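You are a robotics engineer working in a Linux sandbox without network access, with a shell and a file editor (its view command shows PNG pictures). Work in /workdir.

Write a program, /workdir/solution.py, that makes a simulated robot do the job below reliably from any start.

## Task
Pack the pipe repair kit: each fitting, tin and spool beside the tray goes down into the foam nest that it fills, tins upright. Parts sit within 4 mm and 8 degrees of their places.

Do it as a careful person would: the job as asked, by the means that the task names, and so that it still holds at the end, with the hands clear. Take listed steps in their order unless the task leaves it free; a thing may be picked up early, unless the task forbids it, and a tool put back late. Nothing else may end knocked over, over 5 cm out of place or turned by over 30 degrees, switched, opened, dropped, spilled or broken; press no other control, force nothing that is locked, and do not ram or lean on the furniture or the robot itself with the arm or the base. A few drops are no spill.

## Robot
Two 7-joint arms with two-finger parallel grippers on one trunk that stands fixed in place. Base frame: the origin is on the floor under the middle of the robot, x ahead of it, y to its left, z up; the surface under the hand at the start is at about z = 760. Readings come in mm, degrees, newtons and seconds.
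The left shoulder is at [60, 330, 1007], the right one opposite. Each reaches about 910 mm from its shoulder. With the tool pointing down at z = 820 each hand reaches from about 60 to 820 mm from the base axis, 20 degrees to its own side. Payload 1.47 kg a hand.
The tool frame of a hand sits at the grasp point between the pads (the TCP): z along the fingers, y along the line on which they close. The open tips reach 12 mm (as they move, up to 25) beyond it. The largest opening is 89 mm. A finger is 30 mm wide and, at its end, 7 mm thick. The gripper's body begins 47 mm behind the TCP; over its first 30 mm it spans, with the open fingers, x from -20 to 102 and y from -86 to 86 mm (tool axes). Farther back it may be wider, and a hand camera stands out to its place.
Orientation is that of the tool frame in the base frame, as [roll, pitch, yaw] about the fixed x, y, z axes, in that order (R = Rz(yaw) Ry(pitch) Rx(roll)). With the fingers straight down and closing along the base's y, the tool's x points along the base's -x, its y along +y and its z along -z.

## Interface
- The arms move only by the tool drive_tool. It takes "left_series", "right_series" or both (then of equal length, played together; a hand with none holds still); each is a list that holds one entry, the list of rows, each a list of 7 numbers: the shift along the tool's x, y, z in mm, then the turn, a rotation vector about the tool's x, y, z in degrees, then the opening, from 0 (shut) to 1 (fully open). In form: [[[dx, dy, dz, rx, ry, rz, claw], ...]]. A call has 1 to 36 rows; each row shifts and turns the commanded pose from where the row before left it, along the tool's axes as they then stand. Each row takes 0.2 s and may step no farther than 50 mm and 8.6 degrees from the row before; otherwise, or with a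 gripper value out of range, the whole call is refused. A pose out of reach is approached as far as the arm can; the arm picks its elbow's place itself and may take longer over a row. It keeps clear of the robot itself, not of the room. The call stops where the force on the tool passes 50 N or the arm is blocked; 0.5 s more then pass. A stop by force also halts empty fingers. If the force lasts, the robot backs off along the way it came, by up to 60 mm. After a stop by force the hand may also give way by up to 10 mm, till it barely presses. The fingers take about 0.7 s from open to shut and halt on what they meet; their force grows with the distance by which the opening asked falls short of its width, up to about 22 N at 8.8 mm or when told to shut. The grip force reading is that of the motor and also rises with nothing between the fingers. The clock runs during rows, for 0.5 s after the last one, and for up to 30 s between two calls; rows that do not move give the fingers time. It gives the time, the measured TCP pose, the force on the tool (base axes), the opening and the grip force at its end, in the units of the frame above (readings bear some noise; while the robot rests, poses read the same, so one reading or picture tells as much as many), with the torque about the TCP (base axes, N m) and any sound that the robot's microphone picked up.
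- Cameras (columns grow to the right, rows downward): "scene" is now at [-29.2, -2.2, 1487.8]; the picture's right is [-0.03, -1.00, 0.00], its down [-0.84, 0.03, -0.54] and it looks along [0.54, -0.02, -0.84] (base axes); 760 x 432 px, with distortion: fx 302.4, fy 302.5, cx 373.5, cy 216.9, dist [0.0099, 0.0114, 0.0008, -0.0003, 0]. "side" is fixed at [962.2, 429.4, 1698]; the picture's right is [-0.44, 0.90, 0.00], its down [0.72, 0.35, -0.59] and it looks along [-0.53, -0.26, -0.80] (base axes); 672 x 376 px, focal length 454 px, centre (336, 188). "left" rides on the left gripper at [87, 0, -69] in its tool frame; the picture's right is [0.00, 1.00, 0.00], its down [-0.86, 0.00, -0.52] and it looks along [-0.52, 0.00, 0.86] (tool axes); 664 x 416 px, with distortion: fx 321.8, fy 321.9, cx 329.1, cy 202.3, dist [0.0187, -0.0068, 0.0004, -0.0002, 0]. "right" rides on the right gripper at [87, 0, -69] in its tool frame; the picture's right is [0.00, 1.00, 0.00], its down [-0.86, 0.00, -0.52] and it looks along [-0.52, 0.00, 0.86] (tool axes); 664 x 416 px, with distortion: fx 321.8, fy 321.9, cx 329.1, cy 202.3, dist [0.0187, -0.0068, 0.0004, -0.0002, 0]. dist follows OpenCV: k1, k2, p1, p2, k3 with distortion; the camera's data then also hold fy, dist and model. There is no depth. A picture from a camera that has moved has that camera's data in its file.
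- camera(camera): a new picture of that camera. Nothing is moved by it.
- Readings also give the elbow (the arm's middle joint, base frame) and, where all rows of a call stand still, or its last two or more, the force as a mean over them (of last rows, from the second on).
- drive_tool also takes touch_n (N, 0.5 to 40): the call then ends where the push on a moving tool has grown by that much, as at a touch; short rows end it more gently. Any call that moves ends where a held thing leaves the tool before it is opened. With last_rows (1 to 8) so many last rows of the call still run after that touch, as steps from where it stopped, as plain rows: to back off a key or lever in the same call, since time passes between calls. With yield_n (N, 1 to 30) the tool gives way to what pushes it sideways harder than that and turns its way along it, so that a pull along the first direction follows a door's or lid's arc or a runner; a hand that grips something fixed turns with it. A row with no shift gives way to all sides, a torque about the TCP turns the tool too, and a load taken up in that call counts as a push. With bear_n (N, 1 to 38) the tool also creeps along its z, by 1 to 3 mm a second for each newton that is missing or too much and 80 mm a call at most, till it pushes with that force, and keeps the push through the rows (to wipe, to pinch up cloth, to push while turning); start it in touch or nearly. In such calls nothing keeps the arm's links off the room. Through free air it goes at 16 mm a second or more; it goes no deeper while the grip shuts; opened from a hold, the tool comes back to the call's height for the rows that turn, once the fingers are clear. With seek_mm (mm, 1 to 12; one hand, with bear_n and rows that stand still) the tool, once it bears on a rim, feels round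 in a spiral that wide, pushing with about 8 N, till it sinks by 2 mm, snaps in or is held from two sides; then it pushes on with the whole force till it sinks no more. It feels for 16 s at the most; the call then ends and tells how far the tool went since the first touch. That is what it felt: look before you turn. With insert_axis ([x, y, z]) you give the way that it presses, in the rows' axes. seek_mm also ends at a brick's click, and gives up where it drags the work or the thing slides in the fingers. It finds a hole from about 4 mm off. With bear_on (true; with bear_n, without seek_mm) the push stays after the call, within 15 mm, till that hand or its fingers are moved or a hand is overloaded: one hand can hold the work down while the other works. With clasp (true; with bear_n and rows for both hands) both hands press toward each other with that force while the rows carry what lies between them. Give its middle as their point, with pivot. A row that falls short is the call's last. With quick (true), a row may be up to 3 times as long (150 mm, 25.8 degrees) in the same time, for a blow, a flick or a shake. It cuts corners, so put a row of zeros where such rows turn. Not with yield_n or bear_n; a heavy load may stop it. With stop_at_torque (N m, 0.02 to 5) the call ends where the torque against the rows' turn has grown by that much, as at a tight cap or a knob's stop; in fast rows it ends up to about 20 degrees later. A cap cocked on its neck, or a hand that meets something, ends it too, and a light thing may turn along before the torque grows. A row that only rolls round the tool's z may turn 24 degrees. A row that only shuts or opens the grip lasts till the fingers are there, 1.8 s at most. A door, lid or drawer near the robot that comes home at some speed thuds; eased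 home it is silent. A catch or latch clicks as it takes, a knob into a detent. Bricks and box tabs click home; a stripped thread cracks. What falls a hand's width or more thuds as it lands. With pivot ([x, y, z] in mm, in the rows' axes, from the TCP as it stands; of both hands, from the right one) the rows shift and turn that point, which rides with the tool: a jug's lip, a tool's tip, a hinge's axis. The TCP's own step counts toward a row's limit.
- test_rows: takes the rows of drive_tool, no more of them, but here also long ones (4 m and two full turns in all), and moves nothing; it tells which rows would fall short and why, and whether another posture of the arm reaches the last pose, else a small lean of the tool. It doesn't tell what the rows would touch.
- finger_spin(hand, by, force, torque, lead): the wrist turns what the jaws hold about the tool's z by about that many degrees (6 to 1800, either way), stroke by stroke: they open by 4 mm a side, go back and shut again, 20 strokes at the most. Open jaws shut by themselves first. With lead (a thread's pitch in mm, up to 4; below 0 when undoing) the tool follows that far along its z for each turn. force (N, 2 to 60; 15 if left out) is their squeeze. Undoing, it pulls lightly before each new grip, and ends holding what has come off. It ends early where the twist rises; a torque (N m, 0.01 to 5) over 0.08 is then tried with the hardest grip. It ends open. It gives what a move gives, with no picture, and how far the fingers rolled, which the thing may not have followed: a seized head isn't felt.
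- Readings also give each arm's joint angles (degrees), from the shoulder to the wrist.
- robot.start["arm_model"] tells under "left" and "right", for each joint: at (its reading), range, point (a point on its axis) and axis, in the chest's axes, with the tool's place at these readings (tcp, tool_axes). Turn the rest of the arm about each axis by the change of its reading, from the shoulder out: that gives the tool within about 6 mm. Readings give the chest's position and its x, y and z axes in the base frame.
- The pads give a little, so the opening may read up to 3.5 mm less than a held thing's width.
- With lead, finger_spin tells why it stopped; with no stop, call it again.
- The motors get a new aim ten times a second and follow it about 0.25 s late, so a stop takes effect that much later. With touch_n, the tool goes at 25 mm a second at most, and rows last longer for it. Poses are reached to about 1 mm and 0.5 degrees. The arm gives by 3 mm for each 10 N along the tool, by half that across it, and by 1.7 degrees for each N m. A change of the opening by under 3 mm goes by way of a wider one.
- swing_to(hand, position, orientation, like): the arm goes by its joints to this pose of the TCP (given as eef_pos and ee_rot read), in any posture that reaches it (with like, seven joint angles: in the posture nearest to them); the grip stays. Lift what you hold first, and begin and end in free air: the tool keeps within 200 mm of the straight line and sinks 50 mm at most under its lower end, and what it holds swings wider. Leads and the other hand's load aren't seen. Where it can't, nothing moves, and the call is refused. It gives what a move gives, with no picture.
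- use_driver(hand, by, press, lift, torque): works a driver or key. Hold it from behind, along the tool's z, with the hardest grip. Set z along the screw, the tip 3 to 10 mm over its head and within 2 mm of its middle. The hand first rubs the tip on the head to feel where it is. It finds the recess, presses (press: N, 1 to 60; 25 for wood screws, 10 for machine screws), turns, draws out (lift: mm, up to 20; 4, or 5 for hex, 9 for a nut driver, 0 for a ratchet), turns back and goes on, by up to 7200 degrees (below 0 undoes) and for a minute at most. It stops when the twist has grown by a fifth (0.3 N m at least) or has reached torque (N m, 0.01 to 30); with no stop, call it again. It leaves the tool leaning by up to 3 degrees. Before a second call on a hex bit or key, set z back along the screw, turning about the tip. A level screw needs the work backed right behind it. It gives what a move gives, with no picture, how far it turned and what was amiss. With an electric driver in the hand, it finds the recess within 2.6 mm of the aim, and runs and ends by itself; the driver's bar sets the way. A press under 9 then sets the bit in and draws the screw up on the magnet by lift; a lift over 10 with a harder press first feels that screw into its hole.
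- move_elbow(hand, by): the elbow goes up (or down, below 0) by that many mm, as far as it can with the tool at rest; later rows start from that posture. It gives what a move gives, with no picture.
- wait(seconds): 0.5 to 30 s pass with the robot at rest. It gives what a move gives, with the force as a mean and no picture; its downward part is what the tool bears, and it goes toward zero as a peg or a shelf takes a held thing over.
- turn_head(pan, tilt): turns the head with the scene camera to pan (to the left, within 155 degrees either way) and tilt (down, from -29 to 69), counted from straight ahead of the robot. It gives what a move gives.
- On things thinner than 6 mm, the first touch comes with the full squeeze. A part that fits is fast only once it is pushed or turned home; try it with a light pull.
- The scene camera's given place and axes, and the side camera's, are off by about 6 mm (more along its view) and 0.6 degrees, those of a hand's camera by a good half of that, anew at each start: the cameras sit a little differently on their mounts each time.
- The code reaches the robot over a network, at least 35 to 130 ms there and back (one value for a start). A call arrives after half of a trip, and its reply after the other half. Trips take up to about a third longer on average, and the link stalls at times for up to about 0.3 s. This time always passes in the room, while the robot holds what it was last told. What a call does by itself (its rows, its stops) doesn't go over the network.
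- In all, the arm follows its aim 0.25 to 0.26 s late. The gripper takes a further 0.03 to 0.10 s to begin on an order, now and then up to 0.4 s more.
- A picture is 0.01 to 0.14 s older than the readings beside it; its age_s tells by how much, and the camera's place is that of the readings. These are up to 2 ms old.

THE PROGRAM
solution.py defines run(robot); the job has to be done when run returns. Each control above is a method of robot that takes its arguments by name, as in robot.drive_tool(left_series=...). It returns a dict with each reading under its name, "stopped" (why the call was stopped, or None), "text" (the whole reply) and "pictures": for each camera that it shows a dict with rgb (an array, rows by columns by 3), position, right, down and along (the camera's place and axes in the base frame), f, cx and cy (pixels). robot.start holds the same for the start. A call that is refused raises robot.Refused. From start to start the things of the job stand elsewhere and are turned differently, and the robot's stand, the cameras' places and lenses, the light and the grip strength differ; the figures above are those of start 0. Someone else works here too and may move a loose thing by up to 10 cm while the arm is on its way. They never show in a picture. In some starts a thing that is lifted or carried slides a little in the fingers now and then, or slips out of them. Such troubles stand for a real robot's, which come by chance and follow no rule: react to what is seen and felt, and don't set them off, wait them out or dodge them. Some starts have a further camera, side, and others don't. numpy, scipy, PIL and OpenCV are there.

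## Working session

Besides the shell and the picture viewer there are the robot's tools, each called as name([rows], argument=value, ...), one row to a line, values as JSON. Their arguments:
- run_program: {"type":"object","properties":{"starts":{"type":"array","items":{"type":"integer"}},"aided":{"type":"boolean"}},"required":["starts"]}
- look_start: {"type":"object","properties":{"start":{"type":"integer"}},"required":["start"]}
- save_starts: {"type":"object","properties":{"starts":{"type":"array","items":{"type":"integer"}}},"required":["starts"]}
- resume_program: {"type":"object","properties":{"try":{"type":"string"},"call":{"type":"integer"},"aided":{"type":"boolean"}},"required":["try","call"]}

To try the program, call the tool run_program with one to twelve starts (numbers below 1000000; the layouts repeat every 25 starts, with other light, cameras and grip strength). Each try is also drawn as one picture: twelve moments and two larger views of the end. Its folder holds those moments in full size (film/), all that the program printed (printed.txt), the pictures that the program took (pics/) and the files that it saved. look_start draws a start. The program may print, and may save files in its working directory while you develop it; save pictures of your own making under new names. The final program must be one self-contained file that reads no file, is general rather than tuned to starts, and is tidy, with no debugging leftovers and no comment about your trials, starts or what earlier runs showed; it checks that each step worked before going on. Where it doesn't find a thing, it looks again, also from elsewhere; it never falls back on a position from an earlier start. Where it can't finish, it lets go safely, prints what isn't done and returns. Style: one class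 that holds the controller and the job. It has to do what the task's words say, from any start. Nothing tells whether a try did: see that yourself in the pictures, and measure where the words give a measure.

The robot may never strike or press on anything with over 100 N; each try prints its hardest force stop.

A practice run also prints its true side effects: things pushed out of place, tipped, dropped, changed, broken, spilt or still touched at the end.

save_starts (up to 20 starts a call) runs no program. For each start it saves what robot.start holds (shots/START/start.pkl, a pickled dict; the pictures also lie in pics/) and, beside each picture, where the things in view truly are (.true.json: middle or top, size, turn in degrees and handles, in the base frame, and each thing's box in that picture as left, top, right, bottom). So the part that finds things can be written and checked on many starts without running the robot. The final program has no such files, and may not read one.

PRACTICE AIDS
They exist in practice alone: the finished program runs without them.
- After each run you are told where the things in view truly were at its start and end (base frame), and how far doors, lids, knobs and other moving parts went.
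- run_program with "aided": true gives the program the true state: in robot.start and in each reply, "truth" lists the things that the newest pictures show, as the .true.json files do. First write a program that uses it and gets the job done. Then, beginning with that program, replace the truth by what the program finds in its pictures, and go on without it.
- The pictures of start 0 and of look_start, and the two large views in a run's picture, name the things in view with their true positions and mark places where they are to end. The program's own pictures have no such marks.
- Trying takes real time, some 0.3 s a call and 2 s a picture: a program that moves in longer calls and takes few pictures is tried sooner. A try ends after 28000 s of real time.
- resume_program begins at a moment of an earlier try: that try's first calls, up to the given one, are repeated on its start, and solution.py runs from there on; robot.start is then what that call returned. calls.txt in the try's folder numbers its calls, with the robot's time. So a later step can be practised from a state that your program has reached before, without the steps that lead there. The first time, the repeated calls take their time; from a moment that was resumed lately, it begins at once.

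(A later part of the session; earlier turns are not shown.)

```bash
cd /workdir && wc -l src/*.py && cat build.sh && cat src/a_geom.py
```

```text
  365 src/a_geom.py
  544 src/b_vision.py
   97 src/c_arm.py
  527 src/d_job.py
   41 src/x_exp.py
   22 src/y_drop.py
   44 src/z_dev.py
 1640 total
#!/bin/bash
cd /workdir; cat src/a_geom.py src/b_vision.py src/c_arm.py src/d_job.py $1 src/z_dev.py > solution.py; python -c "import solution"
"""Packs the pipe repair kit: every part beside the tray goes into the foam nest that it fills.

Parts, tray and fingers are modelled as convex solids and found by fitting their outlines to the
hand cameras' pictures. Lengths are in mm, angles in degrees, poses are 4 x 4 matrices.
"""
from functools import cache
from itertools import accumulate, product
from types import SimpleNamespace as Record

import cv2
import numpy as np
from scipy.spatial import ConvexHull
from scipy.spatial.transform import Rotation

# ------------------------------------------------------------------ poses

UP = np.array([0.0, 0.0, 1.0])
inv = np.linalg.inv
norm = np.linalg.norm


def pose(at=(0, 0, 0), yaw=0.0, pitch=0.0, roll=0.0):
    T = np.eye(4)
    T[:3, :3] = Rotation.from_euler("ZYX", [yaw, pitch, roll], degrees=True).as_matrix()
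    T[:3, 3] = at
    return T


def twist(step):
    """The pose of a shift followed by a rotation vector."""
    T = np.eye(4)
    T[:3, :3] = Rotation.from_rotvec(step[3:], degrees=True).as_matrix()
    T[:3, 3] = step[:3]
    return T


def untwist(T):
    return np.concatenate([T[:3, 3], Rotation.from_matrix(T[:3, :3]).as_rotvec(degrees=True)])


def apply(T, points):
    return np.asarray(points, float) @ T[:3, :3].T + T[:3, 3]


def raised(T, by):
    T = T.copy()
    T[2, 3] += by
    return T


def heading(vector):
    return float(np.degrees(np.arctan2(vector[1], vector[0])))


def tilt(T):
    return float(np.degrees(np.arccos(np.clip(T[2, 2], -1, 1))))


def wrap(angle):
    return (angle + 180) % 360 - 180


def unit(vectors):
    return vectors / norm(vectors, axis=-1, keepdims=True)


def ramp(x, low, high):
    return np.clip((x - low) / (high - low), 0, 1)


# ------------------------------------------------------------------ solids


def lathe(*rings, sides=32):
    """The corners of a convex solid round the z axis, from the (height, radius) of its rings."""
    a = np.radians((np.arange(sides) + 0.5) * 360 / sides)
    return np.concatenate([np.column_stack([r * np.cos(a), r * np.sin(a), np.full(sides, h)]) for h, r in rings])


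def rod(axis, low, high, radius, at=(0, 0, 0), sides=32):
    """The corners of a cylinder or prism along the x, y or z axis (0, 1 or 2)."""
    return np.roll(lathe((low, radius), (high, radius), sides=sides), axis + 1, axis=1) + at


def disc(axis, level, side, radius, at=(0, 0, 0)):
    """A round patch on a face that looks toward side (+1 or -1) of the axis."""
    return rod(axis, level - side, level + 0.02 * side, radius, at)


def box(xs, ys, zs):
    return np.array(list(product(xs, ys, zs)), float)


def ball(radius, at):
    return np.concatenate([rod(2, -radius * np.sin(a), radius * np.sin(a), radius * np.cos(a), at, 20)
                           for a in np.radians([9, 27, 45, 68])])


def make_shape(solids):
    """Joins (material, corners) solids and strews marks along their exposed edges."""
    planes, marks = [], []
    for index, (_, corners) in enumerate(solids):
        hull = ConvexHull(corners)
        planes.append(np.unique(hull.equations.round(5), axis=0))
        for face, k in product(range(len(hull.simplices)), range(3)):
            other = hull.neighbors[face, k]
            n1, n2 = hull.equations[face, :3], hull.equations[other, :3]
            if other < face or n1 @ n2 > 0.9999:
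                continue
            a, b = corners[np.delete(hull.simplices[face], k)]
            count = max(1, round(norm(b - a) / 2.5))
            marks += [[*(a + (b - a) * (i + 0.5) / count), *unit(b - a), *n1, *n2, index] for i in range(count)]
    marks = np.array(marks)
    first = np.cumsum([0] + [len(p) for p in planes[:-1]])
    planes = np.concatenate(planes)
    outside = np.maximum.reduceat(marks[:, :3] @ planes[:, :3].T + planes[:, 3], first, axis=1)
    outside[np.arange(len(marks)), marks[:, 12].astype(int)] = 1
    marks = marks[(outside > -0.01).all(axis=1)]
    corners = np.concatenate([c for _, c in solids])
    return Record(solids=solids, planes=planes, first=first, marks=marks, corners=corners,
                  cloud=np.concatenate([corners[::2], marks[::3, :3]]),
                  centre=(corners.min(axis=0) + corners.max(axis=0)) / 2)


def first_hit(shape, eye, points, grow=0.0):
    """How far along each ray (1 at its point) the shape begins; infinite where it is missed."""
    start = shape.planes[:, :3] @ eye + shape.planes[:, 3] - grow
    slope = (points - eye) @ shape.planes[:, :3].T
    t = -start / np.where(slope == 0, 1e-12, slope)
    enter = np.maximum.reduceat(np.where(slope < 0, t, 0), shape.first, axis=1)
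    leave = np.minimum.reduceat(np.where(slope >= 0, t, np.inf), shape.first, axis=1)
    return np.where(enter < leave, enter, np.inf).min(axis=1)


def outline(shape, T, eye):
    """The edges seen from eye: points, outward normals, and which lie against the background."""
    eye = apply(inv(T), eye)
    m = shape.marks
    front1, front2 = (((eye - m[:, :3]) * m[:, k:k + 3]).sum(axis=1) > 0 for k in (6, 9))
    sharp = (m[:, 6:9] * m[:, 9:12]).sum(axis=1) < 0.8
    keep = (front1 != front2) | (front1 & front2 & sharp)
    m, rim = m[keep], (front1 != front2)[keep]
    keep = first_hit(shape, eye, m[:, :3], -0.15) > 0.997
    m, rim = m[keep], rim[keep]
    normals = unit(np.cross(m[:, 3:6], eye - m[:, :3]))
    normals *= np.where((normals * (m[:, 6:9] + m[:, 9:12])).sum(axis=1) < 0, -1, 1)[:, None]
    outer = rim & np.isinf(first_hit(shape, eye, m[:, :3] + 0.8 * normals))
    return apply(T, m[:, :3]), normals @ T[:3, :3].T, outer


# ------------------------------------------------------------------ the kit

TABLE = 760.0
NEST_FLOOR, FOAM_TOP = 8.0, 23.0          # above the table
TRAY_HALF, TRAY_RIM = (131.25, 207.25), 4.0
PIPE, BORE, ARM = 16.7, 13.3, 38.0        # the slip fittings' radii and the length of their arms
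AXLE = (0, 0, PIPE)


def make_kind(name, solids, nest, grips, turns, flip=None):
    """A part's frame has its origin under the part and z up, as it sits in its nest.

    nest: the outline of the nest, counter-clockwise.
    grips: (x, y, closing direction, width, height of the fingertips), all from above.
    turns: how often the part repeats in a turn about z (0: round).
    flip: the heading of a level axis about which half a turn leaves the part the same.
    """
    shape = make_shape(solids)
    middle = pose((0, 0, shape.centre[2]))
    flipped = None if flip is None else middle @ pose(yaw=flip, roll=180) @ pose(yaw=-flip) @ inv(middle)
    return Record(name=name, shape=shape, nest=np.array(nest, float), grips=grips, turns=turns, flipped=flipped,
                  height=shape.corners[:, 2].max(), radius=norm(shape.corners - shape.centre, axis=1).max())


def circle(radius, sides=48):
    return lathe((0, radius), sides=sides)[:, :2]


def tin(label, radius, shoulder, lid, top):
    return [(label, rod(2, 0, shoulder, radius)), ("pale", disc(2, shoulder, 1, radius - 1.5)),
            ("pale", disc(2, 0, -1, radius - 1.5)), ("pale", rod(2, shoulder - 1, top, lid))]


def sockets(*ends):
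    return [("any", disc(axis, ARM * side, side, BORE, AXLE)) for axis, side in ends]


def make_kinds():
    r, a = PIPE + 1.15, ARM + 1.15
    bend = [(a, -r), (a, r), (r, r), (r, a), (-r, a)]
    valve_side = [(44.3, -18.1), (44.3, 18.1), (18.4, 18.1), (18.4, 22), (-18.4, 22), (-18.4, 18.1)]
    kinds = [
        make_kind("cap", [("wall", lathe((0, 13.5), (21, 13.5), (26.1, 11.9))), ("pale", disc(2, 26.1, 1, 11.6)),
                          ("any", disc(2, 0, -1, 10.7))], circle(14.75), [(0, 0, 0, 27, 11)], 0),
        make_kind("spool", [("blue", rod(2, 0, 22.6, 29)), ("pale", disc(2, 22.6, 1, 26.6)),
                            ("pale", disc(2, 0, -1, 26.6)), ("any", disc(2, 22.62, 1, 14.5)),
                            ("any", disc(2, -0.02, -1, 14.5))],
                  circle(30.25), [(0, 0, 0, 58, 9)], 0, flip=0),
        make_kind("plug", [("brass", rod(2, 0, 14.5, 17.3, sides=6)),
                           ("brass", lathe((13.5, 13.4), (29.3, 12.7), (30.9, 11.5))), ("glare", disc(2, 30.9, 1, 11))],
                  circle(18.6, 6), [(0, 0, 0, 26, 17), (0, 0, 30, 26, 17)], 6),
        make_kind("elbow", [("pale", rod(0, 0, ARM, PIPE, AXLE)), ("pale", rod(1, 0, ARM, PIPE, AXLE)),
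                            ("pale", ball(PIPE, AXLE))] + sockets((0, 1), (1, 1)),
                  bend + [(-r, -r)], [(10.65, 7, 0, 54.7, 11), (7, 10.65, 90, 54.7, 11)], 1, flip=45),
        make_kind("tee", [("pale", rod(0, -ARM, ARM, PIPE, AXLE)), ("pale", rod(1, 0, ARM, PIPE, AXLE))]
                  + sockets((0, 1), (0, -1), (1, 1)),
                  bend + [(-r, r), (-a, r), (-a, -r)], [(0, 10.65, 90, 54.7, 11), (0, 2, 0, 76, 11)], 1, flip=90),
        make_kind("cross", [("pale", rod(0, -ARM, ARM, PIPE, AXLE)), ("pale", rod(1, -ARM, ARM, PIPE, AXLE))]
                  + sockets((0, 1), (0, -1), (1, 1), (1, -1)),
                  bend + [(-r, r)] + [(-x, -y) for x, y in bend + [(-r, r)]],
                  [(0, 0, 0, 76, 11), (0, 0, 90, 76, 11)], 4, flip=0),
        make_kind("valve", [("pale", rod(0, -43, 43, 17.3, (0, 0, 21))), ("pale", rod(0, -14, 14, 21, (0, 0, 21))),
                            ("pale", rod(2, 30, 49.5, 7.5)), ("red", rod(2, 48.5, 56.5, 10)),
                            ("red", box((-29.5, 29.5), (-4.2, 4.2), (54.5, 60)))]
                  + [("any", disc(0, 43 * side, side, BORE, (0, 0, 21))) for side in (1, -1)],
                  valve_side + [(-x, -y) for x, y in valve_side], [(0, 0, 90, 42, 14), (0, 0, 0, 86, 16)], 2),
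        make_kind("coupling", [("wall", rod(2, 0, 54, PIPE)), ("any", disc(2, 54, 1, BORE)),
                               ("any", disc(2, 0, -1, BORE))], circle(17.9), [(0, 0, 0, 33.4, 26)], 0, flip=0),
        make_kind("primer tin", tin("purple", 21, 52.7, 12.4, 64.8), circle(22.2), [(0, 0, 0, 42, 26)], 0),
        make_kind("cement tin", tin("orange", 25.4, 61.7, 15.1, 73.4), circle(26.7), [(0, 0, 0, 50.8, 32)], 0),
    ]
    return {kind.name: kind for kind in kinds}


KINDS = make_kinds()
NESTS = [(KINDS[name], pose((x, y, NEST_FLOOR), yaw)) for name, x, y, yaw in (
    ("cap", -51.7, -147.5, 0), ("cap", -102.7, -143.5, 0), ("cap", -79.7, -181.5, 0),
    ("spool", 88.2, -155.5, 0), ("spool", 10.2, -155.5, 0), ("plug", -47.7, -100.5, 30), ("plug", -100.7, -97.5, 30),
    ("elbow", -97.7, 59.6, -90), ("elbow", -97.7, -42.6, 0), ("tee", 20.3, 51.5, 90), ("tee", -3.8, -48.5, -90),
    ("cross", 6.4, 151.5, 0), ("valve", -84.5, 142.5, 90),
    ("coupling", 90.2, 36.5, 0), ("coupling", 90.2, -19.5, 0), ("coupling", 90.2, -75.5, 0),
    ("primer tin", 90.2, 95.5, 0), ("cement tin", 90.2, 162.5, 0))]


def level(corners, height):
    return np.column_stack([corners, np.full(len(corners), height)])


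def rectangle(half_x, half_y):
    return np.array([(half_x, -half_y), (half_x, half_y), (-half_x, half_y), (-half_x, -half_y)])


def border(corners):
    """Points along a level, counter-clockwise polygon, with its direction at each."""
    points, tangents = [], []
    for a, b in zip(corners, np.roll(corners, -1, axis=0)):
        count = max(1, int(norm(b - a) / 4))
        points += [a + (b - a) * (i + 1) / (count + 1) for i in range(count)]
        tangents += [unit(b - a)] * count
    return np.array(points), np.array(tangents)


NEST_EDGES = [apply(T, level(kind.nest, 0)) for kind, T in NESTS]
FOAM_EDGE = level(rectangle(TRAY_HALF[0] - TRAY_RIM, TRAY_HALF[1] - TRAY_RIM), FOAM_TOP)
FOAM_MARKS = [np.concatenate(column) for column in zip(*(
    border(level(edge[:, :2], FOAM_TOP)) for edge in [FOAM_EDGE[::-1]] + NEST_EDGES))]
RIM_COUNT = len(border(FOAM_EDGE)[0])
RIM_RISE = 2.8
TRAY_SHAPE = make_shape([("dark", np.concatenate([level(rectangle(*TRAY_HALF), z) for z in (0, FOAM_TOP)]))])
NEST_DEPTH = FOAM_TOP - NEST_FLOOR
TALLEST = max(kind.height for kind in KINDS.values())


def on_tray(tray, points, margin=0.0):
    return (abs(apply(inv(tray), points))[..., :2] < np.add(TRAY_HALF, margin)).all(axis=-1)


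def middle_of(part):
    return apply(part.T, part.kind.shape.centre)


def standing(part):
    """Whether the part stands upright on the table."""
    return tilt(part.T) < 1 and part.T[2, 3] < TABLE + 1


def lowest(kind, T):
    return float(apply(T, kind.shape.corners)[:, 2].min())


def highest(kind, T):
    return float(apply(T, kind.shape.corners)[:, 2].max())


def laid(kind, T, height):
    """The pose moved up or down till the part rests on that level."""
    return raised(T, height - lowest(kind, T))


def settled(kind, T):
    """The pose made exact if it shows the part standing on the table, the foam or a nest's floor."""
    if tilt(T) > 90 and kind.flipped is not None:
        T = T @ kind.flipped
    for height in TABLE + np.array([0, NEST_FLOOR, FOAM_TOP]):
        if tilt(T) < 6 and abs(T[2, 3] - height) < 4:
            upright = pose(yaw=heading(T[:, 0]))
            return pose((*(apply(T, kind.shape.centre) - apply(upright, kind.shape.centre))[:2], height)) @ upright
    return T


def nest_of(tray, kind, T):
    """The number of the nest of its kind in which the part sits, or None."""
    for k, (fits, place) in enumerate(NESTS):
        if fits is kind and tilt(T) < 6 and norm((tray @ place - T)[:3, 3]) < 3.5:
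            return k
    return None


def clash(a, b):
    """Whether two parts would fill the same space."""
    distance = norm(middle_of(a) - middle_of(b))
    if distance > a.kind.radius + b.kind.radius:
        return False
    points, shape = apply(inv(b.T) @ a.T, a.kind.shape.cloud), b.kind.shape
    outside = np.maximum.reduceat(points @ shape.planes[:, :3].T + shape.planes[:, 3], shape.first, axis=1)
    return distance < 20 or outside.min() < -4


def wanted(parts):
    """The names of the kinds of which there are more nests than parts."""
    return [name for name, kind in KINDS.items()
            if sum(part.kind is kind for part in parts) < sum(nest[0] is kind for nest in NESTS)]


# ------------------------------------------------------------------ the gripper

FULL_OPENING = 89.0


def tip_length(opening):
    """How far the fingertips reach beyond the TCP."""
    return float(np.interp(opening, [0, 15, 27, 40, 53, 65, 77, 89], [24.5, 25.2, 25.1, 24.2, 22.6, 20.1, 16.6, 12.4]))


def finger_boxes(opening):
    """(x, y, z) ranges, in the tool frame, of the pad, its back and the knuckle of the +y finger."""
    y, tip = opening / 2, tip_length(opening)
    return [((-15, 15), (y, y + 7), (tip - 38, tip)), ((-12, 12), (y, y + 14), (tip - 45, tip - 17)),
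            ((-18, 18), (y + 2, y + 22), (tip - 60, tip - 40)), ((-18, 18), (y + 2, y + 44), (-77, tip - 55))]


def finger_shape(opening):
    return make_shape([("dark", box(*b) * (1, side, 1)) for b in finger_boxes(opening) for side in (1, -1)])


def hand_boxes(opening):
    """The finger's boxes, with those of the hand's body and its camera."""
    return finger_boxes(opening) + [((-22, 104), (0, 30), (-77, -47)), ((-45, 104), (0, 60), (-200, -77))]


def hand_corners(tool, opening):
    return apply(tool, np.concatenate([box(*b) * (1, side, 1) for b in hand_boxes(opening) for side in (1, -1)]))


def hand_gap(tool, opening, points):
    """The least distance from the points to the hand and to the space that it sweeps coming down."""
    p = apply(inv(tool), points)
    p[:, 1] = abs(p[:, 1])
    boxes = hand_boxes(opening)
    low = np.array([(x[0], y[0], -400) for x, y, _ in boxes])
    high = np.array([(x[1], y[1], z[1]) for x, y, z in boxes])
    beyond = np.maximum(low - p[:, None], p[:, None] - high)
    return float((norm(np.maximum(beyond, 0), axis=2) + np.minimum(beyond.max(axis=2), 0)).min())
```

```bash
cd /workdir && cat src/b_vision.py
```

```text
# ------------------------------------------------------------------ pictures

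UNKNOWN, WOOD, FOAM, RIM = range(4)      # what a pixel shows if no part is in the way


def make_view(picture, mount=np.eye(4)):
    """A picture with its camera's pose (corrected by mount) and the channels that the fits use."""
    given = np.eye(4)
    given[:3] = np.column_stack([picture[key] for key in ("right", "down", "along", "position")])
    given[:3, :3] = Rotation.from_matrix(given[:3, :3]).as_matrix()
    smooth = cv2.GaussianBlur(np.asarray(picture["rgb"], np.float32), (0, 0), 0.8)
    r, g, b = cv2.split(smooth)
    log_r, log_g, log_b = cv2.split(np.log(smooth + 4))
    focal = np.array([picture["f"], picture.get("fy", picture["f"])])
    return Record(given=given, T=given @ mount, focal=focal, centre=np.array([picture["cx"], picture["cy"]]),
                  dist=np.array(picture.get("dist", np.zeros(5)), float), size=r.shape, fingers=None,
                  tint=cv2.merge([log_r - log_g, log_b - (log_r + log_g) / 2, (log_r + log_g) / 2]),
                  signal=cv2.merge([(r + g + b) / 3, 2.5 * (b - (r + g) / 2), 1.5 * (r - g)]), warmth=r - b)


def add_hand(view, tool, opening):
    """Notes where the fingers are in a hand camera's view."""
    view.tool, view.fingers = tool, finger_shape(opening)
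    mask = np.zeros(view.size, np.uint8)
    for _, corners in view.fingers.solids:
        paint(mask, project(view, apply(tool, corners)), 1)
    view.finger_mask = grown(mask, 2)
    return view


def project(view, points):
    q = (np.asarray(points, float) - view.T[:3, 3]) @ view.T[:3, :3]
    depth = np.maximum(q[..., 2], 1.0)
    x, y = q[..., 0] / depth, q[..., 1] / depth
    k1, k2, p1, p2, k3 = view.dist
    r2 = x * x + y * y
    k, lens = 1 + k1 * r2 + k2 * r2 ** 2 + k3 * r2 ** 3, r2 < 3
    u = np.where(lens, x * k + 2 * p1 * x * y + p2 * (r2 + 2 * x * x), x)
    v = np.where(lens, y * k + p1 * (r2 + 2 * y * y) + 2 * p2 * x * y, y)
    return np.stack([u, v], axis=-1) * view.focal + view.centre


def unproject(view, pixel, height):
    """The point at that height which the pixel shows."""
    xy = (np.asarray(pixel, float) - view.centre) / view.focal
    ray = view.T[:3, :3] @ np.append(xy / (1 + view.dist[0] * (xy @ xy)), 1)
    return view.T[:3, 3] + ray * (height - view.T[2, 3]) / min(ray[2], -1e-3)


def pixel_size(view, point):
    return float(max((point - view.T[:3, 3]) @ view.T[:3, 2], 20.0) / view.focal[0])


def in_picture(view, pixels, margin=3):
    return ((pixels >= margin) & (pixels <= np.array(view.size[::-1]) - 1 - margin)).all(axis=-1)


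def sample(image, pixels):
    """The image at a (rows, columns, 2) array of pixel positions."""
    return cv2.remap(image, np.clip(pixels, -1e4, 1e4).astype(np.float32), None, cv2.INTER_LINEAR,
                     borderMode=cv2.BORDER_REPLICATE)


def paint(image, pixels, value, convex=True):
    corners = np.round(np.clip(pixels, -2e4, 2e4) * 16).astype(np.int32)
    cv2.fillPoly(image, [cv2.convexHull(corners) if convex else corners], value, shift=4)
    return image


def grown(mask, pixels):
    size = 2 * max(1, round(pixels)) + 1
    return cv2.dilate(mask.astype(np.uint8), cv2.getStructuringElement(cv2.MORPH_ELLIPSE, (size, size))) > 0


def silhouette(view, things):
    """The pixels that the (shape, pose) pairs cover."""
    mask = np.zeros(view.size, np.uint8)
    for shape, T in things:
        if (apply(T, shape.centre) - view.T[:3, 3]) @ view.T[:3, 2] > 40:
            for _, corners in shape.solids:
                paint(mask, project(view, apply(T, corners)), 1)
    return mask > 0


def plan_view(view, image, grid):
    """The image at the points of a level grid, and which of them it shows."""
    pixels = project(view, grid)
    seen = in_picture(view, pixels)
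    if view.fingers is not None:
        seen &= sample(view.finger_mask.astype(np.float32), pixels) == 0
    return sample(image, pixels), seen


def level_grid(step, height):
    """Points over the space before the robot: x grows with the rows, y with the columns."""
    x, y = np.meshgrid(np.arange(0, 1100, step), np.arange(-900, 900, step), indexing="ij")
    return np.stack([x, y, np.full(x.shape, height)], axis=-1)


def locate_tray(views):
    """The tray's rough pose, from the pattern of bright nests in dark foam; None if it isn't seen."""
    step, half = 4.0, 68
    grid = level_grid(step, TABLE + FOAM_TOP)
    total, count = np.zeros((2, *grid.shape[:2]), np.float32)
    for view in views:
        _, blue, light = cv2.split(view.tint)
        bright, seen = plan_view(view, np.maximum(ramp(-blue, 0.3, 0.9), ramp(light, 4.3, 5.0)), grid)
        total += seen * (bright - 0.5)
        count += seen
    plan, best, tray = total / np.maximum(count, 1), 0.25, None
    edges = [level(rectangle(*np.add(TRAY_HALF, margin)), 0) for margin in (20, 0)] + NEST_EDGES
    for yaw in range(0, 360, 4):
        pattern = np.zeros((2 * half + 1, 2 * half + 1), np.uint8)
        for k, edge in enumerate(edges):
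            paint(pattern, apply(pose(yaw=yaw), edge)[:, 1::-1] / step + half, 1 if k == 1 else 2, convex=False)
        dark, bright = pattern == 1, pattern == 2
        match = cv2.matchTemplate(plan, np.float32(bright / bright.sum() - dark / dark.sum()), cv2.TM_CCORR)
        _, score, _, (column, row) = cv2.minMaxLoc(match)
        if score > best:
            best, tray = score, pose((*grid[row + half, column + half, :2], TABLE), yaw)
    return tray


def wood_colour(views, tray):
    """The table's tint at a few levels of light, as one camera shows it round the tray."""
    grid = level_grid(4.0, TABLE)
    beyond = (abs(apply(inv(tray), grid))[..., :2] - TRAY_HALF).max(axis=-1)
    tints = np.concatenate([tint[seen & (beyond > 15) & (beyond < 110)]
                            for tint, seen in (plan_view(view, view.tint, grid) for view in views)])
    tints = tints[tints[:, 2].argsort()]
    return np.array([np.median(tints[int(low * len(tints)):int(high * len(tints))], axis=0)
                     for low, high in ((0.35, 0.65), (0.65, 0.8), (0.8, 0.9), (0.9, 0.96))])


def against_wood(view, wood):
    """How much redder, bluer and lighter than the table each pixel is."""
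    red, blue, light = cv2.split(view.tint)
    usual = [np.interp(light, wood[:, 2], wood[:, k]).astype(np.float32) for k in (0, 1)]
    return red - usual[0], blue - usual[1], light - np.float32(wood[0, 2])


def table_outline(views, woods, tray):
    """The corners of the wooden top that the tray stands on."""
    grid = level_grid(4.0, TABLE)
    top = (abs(apply(inv(tray), grid))[..., :2] < np.add(TRAY_HALF, 30)).all(axis=-1)
    votes, count = np.zeros((2, *top.shape))
    for view in views:
        red, blue, light = against_wood(view, woods[view.hand])
        woody, seen = plan_view(view, np.float32((abs(red) < 0.15) & (abs(blue) < 0.13) & (light > -0.8)), grid)
        votes += seen * woody
        count += seen
    top |= votes > 0.45 * count
    _, labels = cv2.connectedComponents(cv2.morphologyEx(top.astype(np.uint8), cv2.MORPH_OPEN, np.ones((7, 7), np.uint8)))
    middle = np.unravel_index(norm(grid - tray[:3, 3], axis=-1).argmin(), top.shape)
    return cv2.convexHull(np.float32(grid[labels == labels[middle]][:, :2]))[:, 0].astype(float)


def read_colours(view, wood, tray, table):
    """Adds to the view how well each pixel matches each material and how unlike its background it is."""
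    ground = np.full(view.size, UNKNOWN, np.uint8)
    edge = border(level(table, TABLE))[0]
    paint(ground, project(view, edge[(edge - view.T[:3, 3]) @ view.T[:3, 2] > 30]), WOOD)
    paint(ground, project(view, apply(tray, TRAY_SHAPE.corners + 1.5 * np.sign(TRAY_SHAPE.corners) * (1, 1, 0))), RIM)
    paint(ground, project(view, apply(tray, FOAM_EDGE)), FOAM)
    ground[view.finger_mask] = UNKNOWN
    view.ground, view.tray = ground, tray

    red, blue, light = against_wood(view, wood)
    yellow = ramp(red + 0.04 * light, 0.19, 0.13) * ramp(-blue, 0.45, 0.65) * (ground == FOAM)
    match = {"blue": ramp(blue, 0.45, 0.6) * ramp(-red, 0.1, 0.2),
             "purple": ramp(blue, 0.2, 0.35) * ramp(red, 0.05, 0.15),
             "orange": ramp(red, 0.25, 0.4) * ramp(-blue, 0.1, 0.3),
             "red": ramp(red, 0.45, 0.65),
             "brass": ramp(-blue, 0.17, 0.3) * ramp(red, 0.45, 0.35) * (1 - yellow)}
    coloured = np.max(list(match.values()), axis=0) * ramp(light, -2.6, -2.0)
    pale = ramp(blue, 0.06, 0.14)
    dark = ramp(light, -0.6, -1.0) * (1 - coloured)
    usual = np.choose(ground, [np.maximum(0.5, dark), 1 - np.maximum(coloured, pale), np.maximum(yellow, dark),
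                               np.maximum(ramp(red, 0.15, 0.3), dark)]).astype(np.float32)
    view.unusual = 1 - usual
    match["pale"] = pale * (1 - coloured) * np.where(ground > WOOD, 1 - dark, 1)
    plain = (1 - coloured) * (1 - yellow)
    for label in ("purple", "orange"):
        match[label] = np.maximum(match[label], 0.7 * plain * ramp(light, -1.3, -1.0))
    match["brass"] = np.maximum(match["brass"], 0.7 * match["pale"] * ramp(light, -0.2, 0.0))
    evidence = {name: m - usual - 0.5 * (1 - m) * (1 - usual) for name, m in match.items()}
    evidence["wall"] = np.maximum(evidence["pale"], plain * (1.4 * ramp(blue, 0, 0.12) - 0.4) - (ground > WOOD))
    evidence["glare"] = np.maximum(evidence["brass"], 0.6 * ramp(light, -0.1, 0.1) - 0.2 - yellow)
    evidence["any"] = 0.7 * view.unusual - 0.1
    view.evidence = {name: np.float32(e * (ground != UNKNOWN)) for name, e in evidence.items()}


# ------------------------------------------------------------------ fitting outlines


def profiles(view, points, normals, reach):
    """Pixel positions across each edge, half a pixel apart, and the mm per step."""
    pixels = project(view, points)
    across = project(view, points + 0.1 * normals) - pixels
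    steps = np.arange(-2 * reach - 4, 2 * reach + 5)
    return pixels[:, None] + 0.5 * steps[:, None] * unit(across)[:, None], steps, 0.05 / norm(across, axis=1)


def strongest(slope, merit, steps, reach):
    """For each profile, the step of the best peak of slope near the middle, and its merit."""
    peak = (slope >= np.roll(slope, 1, axis=1)) & (slope > np.roll(slope, -1, axis=1)) & (abs(steps) <= 2 * reach)
    best = (merit * peak * np.exp(-0.5 * (steps / (1.2 * reach)) ** 2)).argmax(axis=1).clip(1, len(steps) - 2)
    rows = np.arange(len(best))
    a, b, c = (slope[rows, best + k] for k in (-1, 0, 1))
    fine = np.clip(0.5 * (a - c) / np.minimum(a - 2 * b + c, -1e-6), -0.5, 0.5)
    return steps[best] + fine, (merit * peak)[rows, best]


def edge_record(points, normals, shift, step, merit, outer):
    """Edges with how far along its normal each was seen (in mm and in pixels) and how clearly."""
    return Record(points=points, normals=normals, offset=shift * step, pixels=shift / 2, scale=2 * step,
                  merit=merit, outer=outer)


def neighbours(view, kind, T):
    """The known parts that stand near a part at T, but not in its place, and may hide some of it."""
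    eye, middle = view.T[:3, 3], apply(T, kind.shape.centre)
    ray = unit(middle - eye)
    return [(part.kind.shape, part.T) for part in view.parts for way in [middle_of(part) - middle]
            if norm(way) > 25 and way @ ray < 10 and norm(np.cross(way, ray)) < kind.radius + part.kind.radius]


def part_edges(view, kind, T, reach):
    eye = view.T[:3, 3]
    points, normals, outer = outline(kind.shape, T, eye)
    keep = in_picture(view, project(view, points))
    if keep.sum() < 8:
        return None
    for shape, where in [(view.fingers, view.tool), (TRAY_SHAPE, view.tray)] + neighbours(view, kind, T):
        back = inv(where)
        keep &= first_hit(shape, apply(back, eye), apply(back, points), 0.3) > 0.99
    shown = keep.mean()
    if keep.sum() < 8:
        return None
    points, normals, outer = points[keep], normals[keep], outer[keep]
    pixels, steps, step = profiles(view, points, normals, reach)
    signal, unusual = sample(view.signal, pixels), sample(view.unusual, pixels)
    slope = norm(np.roll(signal, 1, axis=1) - np.roll(signal, -1, axis=1), axis=2)
    strength = slope ** 2 / (slope ** 2 + (2.5 + 0.025 * signal[..., 0]) ** 2)
    contrast = np.roll(unusual, 4, axis=1) - np.roll(unusual, -4, axis=1)
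    merit = strength * np.where(outer[:, None], np.clip(0.55 + contrast, 0.1, 1), 0.5)
    shift, merit = strongest(slope, merit, steps, reach)
    edges = edge_record(points, normals, shift, step, merit, outer)
    edges.shown = shown
    return edges


def tray_edges(view, tray, hidden, reach):
    """Where the grey foam ends: at the mouths of the yellow nests and at the red rim."""
    eye = apply(inv(tray), view.T[:3, 3])
    points, tangents = (column.copy() for column in FOAM_MARKS)
    on_rim = np.arange(len(points)) < RIM_COUNT
    beyond = np.cross(UP, tangents)
    slant = ((eye - points) * beyond).sum(axis=1) / (eye[2] - FOAM_TOP)
    points -= beyond * (on_rim * RIM_RISE * np.maximum(slant, 0))[:, None]
    normals = unit(np.cross(eye - points, tangents))
    points, normals = apply(tray, points), normals @ tray[:3, :3].T
    pixels = project(view, points)
    keep = in_picture(view, pixels, reach + 3) & (sample(hidden.astype(np.float32), pixels[None])[0] == 0)
    wall = norm(project(view, points - NEST_DEPTH * slant[:, None] * (beyond @ tray[:3, :3].T)) - pixels, axis=1)
    keep &= on_rim | (slant < 0) | (wall > 5)
    if keep.sum() < 8:
        return None
    points, normals = points[keep], -normals[keep]
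    pixels, steps, step = profiles(view, points, normals, reach)
    warmth, tint = sample(view.warmth, pixels), sample(view.tint, pixels)
    slope = np.roll(warmth, 1, axis=1) - np.roll(warmth, -1, axis=1)
    colour = tint[..., 0] - tint[..., 1]
    inner, outer = np.roll(colour, 4, axis=1), np.roll(colour, -5, axis=1)
    merit = ramp(slope, 0.7, 4) * ramp(inner - outer, 0.12, 0.3) * ramp(outer - np.percentile(colour, 25), 0.45, 0.2)
    shift, merit = strongest(slope, merit, steps, reach)
    return edge_record(points, normals, shift, step, merit, np.ones(len(points), bool))


def levers(edges, frame):
    """How far each edge moves along its normal for a unit of each component of a twist in frame."""
    normals = edges.normals @ frame[:3, :3]
    return np.hstack([normals, np.radians(np.cross(apply(inv(frame), edges.points), normals))])


def solve(lever, edges, reach, drift, spread):
    """The robust least-squares step; drift (the way gone so far) is held back within spread."""
    offset, scale, merit = (np.concatenate([getattr(e, key) for e in edges]) for key in ("offset", "scale", "merit"))
    step, prior = np.zeros(len(drift)), 1 / np.square(spread)
    for width in np.geomspace(reach, max(0.6, reach / 4), 4):
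        weight = merit / (1 + ((offset - lever @ step) / scale / width) ** 2) ** 2 / (1.5 * scale) ** 2
        step = np.linalg.solve(lever.T @ (lever * weight[:, None]) + np.diag(prior),
                               lever.T @ (weight * offset) - prior * drift)
    return step


def agreement(edges):
    """For each point of an outline, how well it lies on a clear edge of the picture (0 to 1)."""
    return edges.merit * ramp(abs(edges.pixels), 2.0 + 0.3 / edges.scale, 0.8 + 0.3 / edges.scale)


def support(edges):
    good = [agreement(e)[e.outer] for e in edges if e is not None]
    return float(np.concatenate(good).mean()) if sum(map(len, good)) else 0.0


def align(measure, T, frame, spread, reaches):
    """Moves T by twists in frame till the edges that measure(T, reach) finds lie on the model's."""
    moved = np.eye(4)
    for reach in reaches:
        edges = [e for e in measure(frame @ moved @ inv(frame) @ T, reach) if e is not None]
        if not edges:
            return T
        lever = np.concatenate([levers(e, frame @ pose(moved[:3, 3])) for e in edges])
        step = solve(lever, edges, reach, untwist(moved), np.asarray(spread, float))
        moved = pose(moved[:3, 3]) @ twist(step) @ pose(-moved[:3, 3]) @ moved
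    return frame @ moved @ inv(frame) @ T


RESTING = (20, 20, 0.05, 0.05, 0.05, 30)        # spread of a thing that lies on a level surface
NESTED = (1.5, 1.5, 1.5, 4, 4, 3)
TUMBLED = (20, 20, 20, 30, 30, 30)


def calibrate(views, tray):
    """Fits the tray's pose and the camera's offset on its mount to views from several sides."""
    mount, moved = np.eye(4), np.zeros(6)
    for reach in (10, 7, 5, 3, 2, 2):
        seen = [(view, tray_edges(view, tray, view.finger_mask, reach)) for view in views]
        seen = [(view, e) for view, e in seen if e is not None]
        lever = np.concatenate([np.hstack([levers(e, tray), -levers(e, view.T)]) for view, e in seen])
        step = solve(lever, [e for _, e in seen], reach, np.concatenate([moved, untwist(mount)]),
                     np.array([20, 20, 0.5, 0.05, 0.05, 5, 4, 4, 7, 0.4, 0.4, 0.4]))
        tray, moved, mount = tray @ twist(step[:6]), moved + step[:6], mount @ twist(step[6:])
        for view in views:
            view.T = view.given @ mount
    return tray, mount, support([e for _, e in seen])


def fit_part(views, kind, T, spread=RESTING, frame=None, reaches=(6, 4, 3, 2)):
    """Fits a part's outline to the views and judges the result."""
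    middle = apply(T, kind.shape.centre)
    views = [view for view in views if in_picture(view, project(view, middle), -15)]
    T = align(lambda T, reach: [part_edges(view, kind, T, reach) for view in views],
              T, pose(middle) if frame is None else frame, spread, reaches)
    return judge(views, kind, T)


def stencil(view, kind, T, origin, size, shrink):
    """For each material, the pixels of a reduced window in which the part shows it."""
    solids = [(material, apply(T, corners)) for material, corners in kind.shape.solids]
    solids.sort(key=lambda solid: -norm(solid[1].mean(axis=0) - view.T[:3, 3]))
    floor = TABLE + FOAM_TOP if on_tray(view.tray, T[:3, 3]) else -np.inf
    names = sorted({material for material, _ in solids})
    canvas = np.zeros(size, np.uint8)
    for material, corners in solids:
        if corners[:, 2].max() > floor:
            pixels = project(view, np.maximum(corners, (-np.inf, -np.inf, floor)))
            paint(canvas, (pixels - origin + 0.5) / shrink - 0.5, names.index(material) + 1)
    return {name: canvas == k + 1 for k, name in enumerate(names)}


def colour_fit(view, kind, T):
    """The evidence that the pixels which the part would cover show its materials, and their area (both mm^2)."""
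    pixels = project(view, apply(T, kind.shape.corners))
    low, high = (np.clip(corner, 0, view.size[::-1]).astype(int) for corner in (pixels.min(axis=0), pixels.max(axis=0) + 1))
    window = np.s_[low[1]:high[1], low[0]:high[0]]
    clear = view.ground[window] != UNKNOWN
    if not clear.any():
        return np.zeros(2)
    clear &= ~silhouette(view, neighbours(view, kind, T))[window]
    values = np.concatenate([view.evidence[name][window][mask & clear]
                             for name, mask in stencil(view, kind, T, low, clear.shape, 1).items()])
    return np.array([values.sum(), len(values)]) * pixel_size(view, apply(T, kind.shape.centre)) ** 2


def judge(views, kind, T):
    """A part with its quality (up to 1), the score that ranks rival fits, and how many whole views show it."""
    edges = [e for view in views for e in [part_edges(view, kind, T, 3)] if e is not None]
    evidence, area = sum((colour_fit(view, kind, T) for view in views), np.zeros(2))
    score = evidence + 15 * sum((agreement(e) - np.where(e.outer, 0.35, 0.2)).sum() for e in edges)
    return Record(kind=kind, T=T, quality=0.6 * support(edges) + 0.4 * evidence / max(area, 1), score=score,
                  support=support(edges), shown=sum(e.shown for e in edges), nest=None,
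                  match=float(np.concatenate([agreement(e) for e in edges]).mean()) if edges else 0.0)


def fit_held(view, kind, T, spread, frame, way):
    """The fit at T of a part in the fingers, unless one that is shifted along way (tool axes) is clearly better."""
    stayed = fit_part([view], kind, T, np.minimum(spread, (1.5, 0.7, 0.3, 0.2, 0.3, 1.5)), frame, (6, 4, 3, 2))
    shifted = max((fit_part([view], kind, pose(view.tool[:3, :3] @ way * k) @ T, spread, frame, (7, 4, 3, 2, 2))
                   for k in range(-3, 4)), key=lambda fit: fit.match)
    note("tight", stayed, T, stayed.match, frame=frame)
    note("loose", shifted, T, shifted.match, frame=frame)
    return shifted if shifted.match > stayed.match + 0.07 else stayed


def guess_poses(view, taken, seed, guesses):
    """Slides each (kind, pose at the origin) over the picture round seed; gives the best places first."""
    centre = unproject(view, seed, TABLE + 20)
    mm = pixel_size(view, centre)
    shrink = max(1, round(1.6 / mm))
    half, slide = int(62 / mm / shrink), int(28 / mm / shrink)
    origin = np.round(seed).astype(int) - (half + slide) * shrink
    span = 2 * (half + slide) * shrink
    shift = np.float32([[1, 0, -origin[0]], [0, 1, -origin[1]]])
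    windows = {}
    for name, evidence in view.evidence.items():
        window = cv2.warpAffine(np.where(taken, np.minimum(evidence, -0.2), evidence), shift, (span, span))
        windows[name] = cv2.resize(window, (span // shrink,) * 2, interpolation=cv2.INTER_AREA)
    ranked = []
    for kind, rest in guesses:
        middle = apply(rest, kind.shape.centre)
        T = pose(unproject(view, seed, middle[2]) - middle) @ rest
        masks = stencil(view, kind, T, origin + slide * shrink, (2 * half, 2 * half), shrink)
        score = sum(cv2.matchTemplate(windows[name], mask.astype(np.float32), cv2.TM_CCORR)
                    for name, mask in masks.items())
        _, best, _, where = cv2.minMaxLoc(score)
        place = unproject(view, seed + (np.array(where) - slide) * shrink, middle[2])
        ranked.append((best, kind, pose(place - middle) @ rest))
    return sorted(ranked, key=lambda guess: -guess[0])


def upright_guesses(kind):
    return [(kind, pose((0, 0, TABLE), yaw)) for yaw in (np.arange(0, 360 / kind.turns, 15) if kind.turns else [0])]


def tumbled_guesses(kind, height):
    """Poses of a part that has fallen any way round and rests on that level."""
    ways = np.arange(0, 360 / kind.turns, 45 if kind.turns < 6 else 60) if kind.turns else [0]
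    tips = [pose(pitch=angle) @ pose(yaw=way) for way in ways for angle in range(30, 181 if kind.flipped is None else 91, 30)]
    return [(kind, laid(kind, pose(yaw=yaw) @ tip, height))
            for tip in [np.eye(4)] + tips for yaw in range(0, 360, 15 if kind.turns or tilt(tip) % 179 > 1 else 360)]


def distinct(ranked, count):
    """The best few guesses that differ clearly from one another."""
    chosen = []
    for score, kind, T in ranked:
        axes = [2] if kind.turns in (0, 6) else [0, 2]
        if score > 0.45 * ranked[0][0] and len(chosen) < count and all(
                other is not kind or norm((T - U)[:3, axes]) > 0.55 for other, U in chosen):
            chosen.append((kind, T))
    return chosen


def identify(views, blob, taken, kinds):
    """Fits of these kinds, upright on the table, in all views to what a blob shows in one."""
    guesses = [guess for kind in kinds for guess in upright_guesses(kind)]
    ranked, fits = guess_poses(blob.view, taken, blob.middle, guesses), []
    for score, kind, T in ranked:
        if score <= 0.45 * ranked[0][0] or len(fits) == 8:
            break
        rivals = [fit for fit in fits if fit.kind is kind]
        if len(rivals) < 2 and not any(abs(untwist(inv(fit.T) @ T)[5]) < 20 for fit in rivals):
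            fits.append(fit_part(views, kind, fit_part([blob.view], kind, T, reaches=(6, 4)).T, reaches=(5, 3, 2)))
    return fits


def identify_fallen(views, blob, taken, kinds):
    """Fits of these kinds, lying any way round on the table or the tray, to what a blob shows."""
    height = TABLE + FOAM_TOP * on_tray(blob.view.tray, blob.place)
    guesses, fits = [guess for kind in kinds for guess in tumbled_guesses(kind, height)], []
    for kind, T in distinct(guess_poses(blob.view, taken, blob.middle, guesses), 14):
        ray = apply(T, kind.shape.centre) - blob.view.T[:3, 3]
        T = max((pose(ray / ray[2] * dz) @ T for dz in (0, -15, -8, 8, 16)),
                key=lambda T: sum(colour_fit(view, kind, T)[0] for view in views))
        fit = fit_part(views, kind, T, TUMBLED, reaches=(8, 6, 4, 3, 2))
        T = settled(kind, fit.T)
        if lowest(kind, T) > TABLE - 3:
            fits.append(fit_part(views, kind, T, reaches=(3, 2)))
    return fits


def right_way_round(views, cap):
    """The fit of a cap, turned over if the other end is the open one: there the rim is lighter than what it rings."""
    kind, votes = cap.kind, 0.0
    for view, (height, side) in product(views, ((0, -1), (kind.height, 1))):
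        pixels = project(view, apply(cap.T, [lathe((height, radius)) for radius in (12.1, 8.5)]))
        facing = side * cap.T[:3, 2] @ unit(view.T[:3, 3] - apply(cap.T, (0, 0, height)))
        seen = (in_picture(view, pixels) & (sample(np.float32(view.finger_mask), pixels) == 0)).all(axis=0)
        if facing > 0.3 and seen.mean() > 0.5:
            rim, inside = sample(view.tint, pixels)[:, seen, 2]
            votes += side * facing * (ramp(np.median(rim - inside), 0.0, 0.16) - 0.5)
            note("end", side, facing, float(np.median(rim - inside)))
    if votes <= 0:
        return cap
    turned = fit_part(views, kind, cap.T @ pose((0, 0, kind.height), roll=180), TUMBLED, reaches=(3, 2))
    return fit_part(views, kind, settled(kind, turned.T), reaches=(3, 2))


def blobs(view, mask):
    """The middles and areas (mm^2) of the mask's patches that are large enough for a part."""
    solid = cv2.morphologyEx(mask.astype(np.uint8), cv2.MORPH_CLOSE, np.ones((3, 3), np.uint8))
    count, _, stats, middles = cv2.connectedComponentsWithStats(cv2.morphologyEx(
        solid, cv2.MORPH_OPEN, np.ones((3, 3), np.uint8)))
    found = []
    for k in range(1, count):
        place = unproject(view, middles[k], TABLE + 20)
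        area = stats[k, cv2.CC_STAT_AREA] * pixel_size(view, place) ** 2
        if area > 200:
            found.append(Record(view=view, area=area, middle=middles[k], place=place))
    return found


def covered(view, parts):
    return grown(silhouette(view, [(part.kind.shape, part.T) for part in parts]), 3)


def find_parts(views, parts, fallen=False):
    """Adds to the parts those that the views show upright on the table; if asked, also those that have fallen."""
    def clearest(blob):
        free = cv2.distanceTransform(np.pad(~blob.view.finger_mask, 1).astype(np.uint8), cv2.DIST_L2, 3)
        room = free[round(blob.middle[1]) + 1, round(blob.middle[0]) + 1] * pixel_size(blob.view, blob.place)
        return (norm(blob.place[:2] - blob.view.T[:2, 3]) - min(blob.area, 600)) / 20 - min(room, 50)

    def unexplained(view):
        return (view.unusual > 0.5) & ((view.ground == WOOD) | (fallen & (view.ground > WOOD))) & ~covered(view, parts)

    def new(fit):
        return fit.kind.name in wanted(parts) and not any(clash(fit, part) for part in parts)

    doubtful, tried, count = [], [], -1
    while count < len(parts) and wanted(parts):
        count = len(parts)
        for blob in sorted((blob for view in views for blob in blobs(view, unexplained(view))), key=clearest):
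            taken = covered(blob.view, parts)
            if (taken[round(blob.middle[1]), round(blob.middle[0])] or not wanted(parts)
                    or shoulder_distance(blob.place) > (860 if fallen else 735)
                    or sum(norm(place - blob.place) < 35 for place in tried) >= 3):
                continue
            tried.append(blob.place)
            kinds = [KINDS[name] for name in (wanted(parts) if fallen else KINDS)]
            fits = [] if on_tray(blob.view.tray, blob.place) else identify(views, blob, taken, kinds)
            if fallen:
                fits += identify_fallen(views, blob, taken, kinds)
            fit = max(fits, key=lambda fit: fit.score, default=None)
            if fit and fallen and fit.kind.name == "cap":
                fit = right_way_round(views, fit)
            if fit and fallen: note("found", fit.kind.name, middle_of(fit), tilt(fit.T), fit.quality, fit.shown, fit.score)
            if fit and new(fit):
                (parts if fit.quality > 0.65 and fit.shown > 0.8 else doubtful).append(fit)
    for fit in sorted(doubtful, key=lambda fit: -fit.score):
        if fit.quality > 0.45 and shoulder_distance(middle_of(fit)) < 720 and new(fit):
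            parts.append(fit)
```

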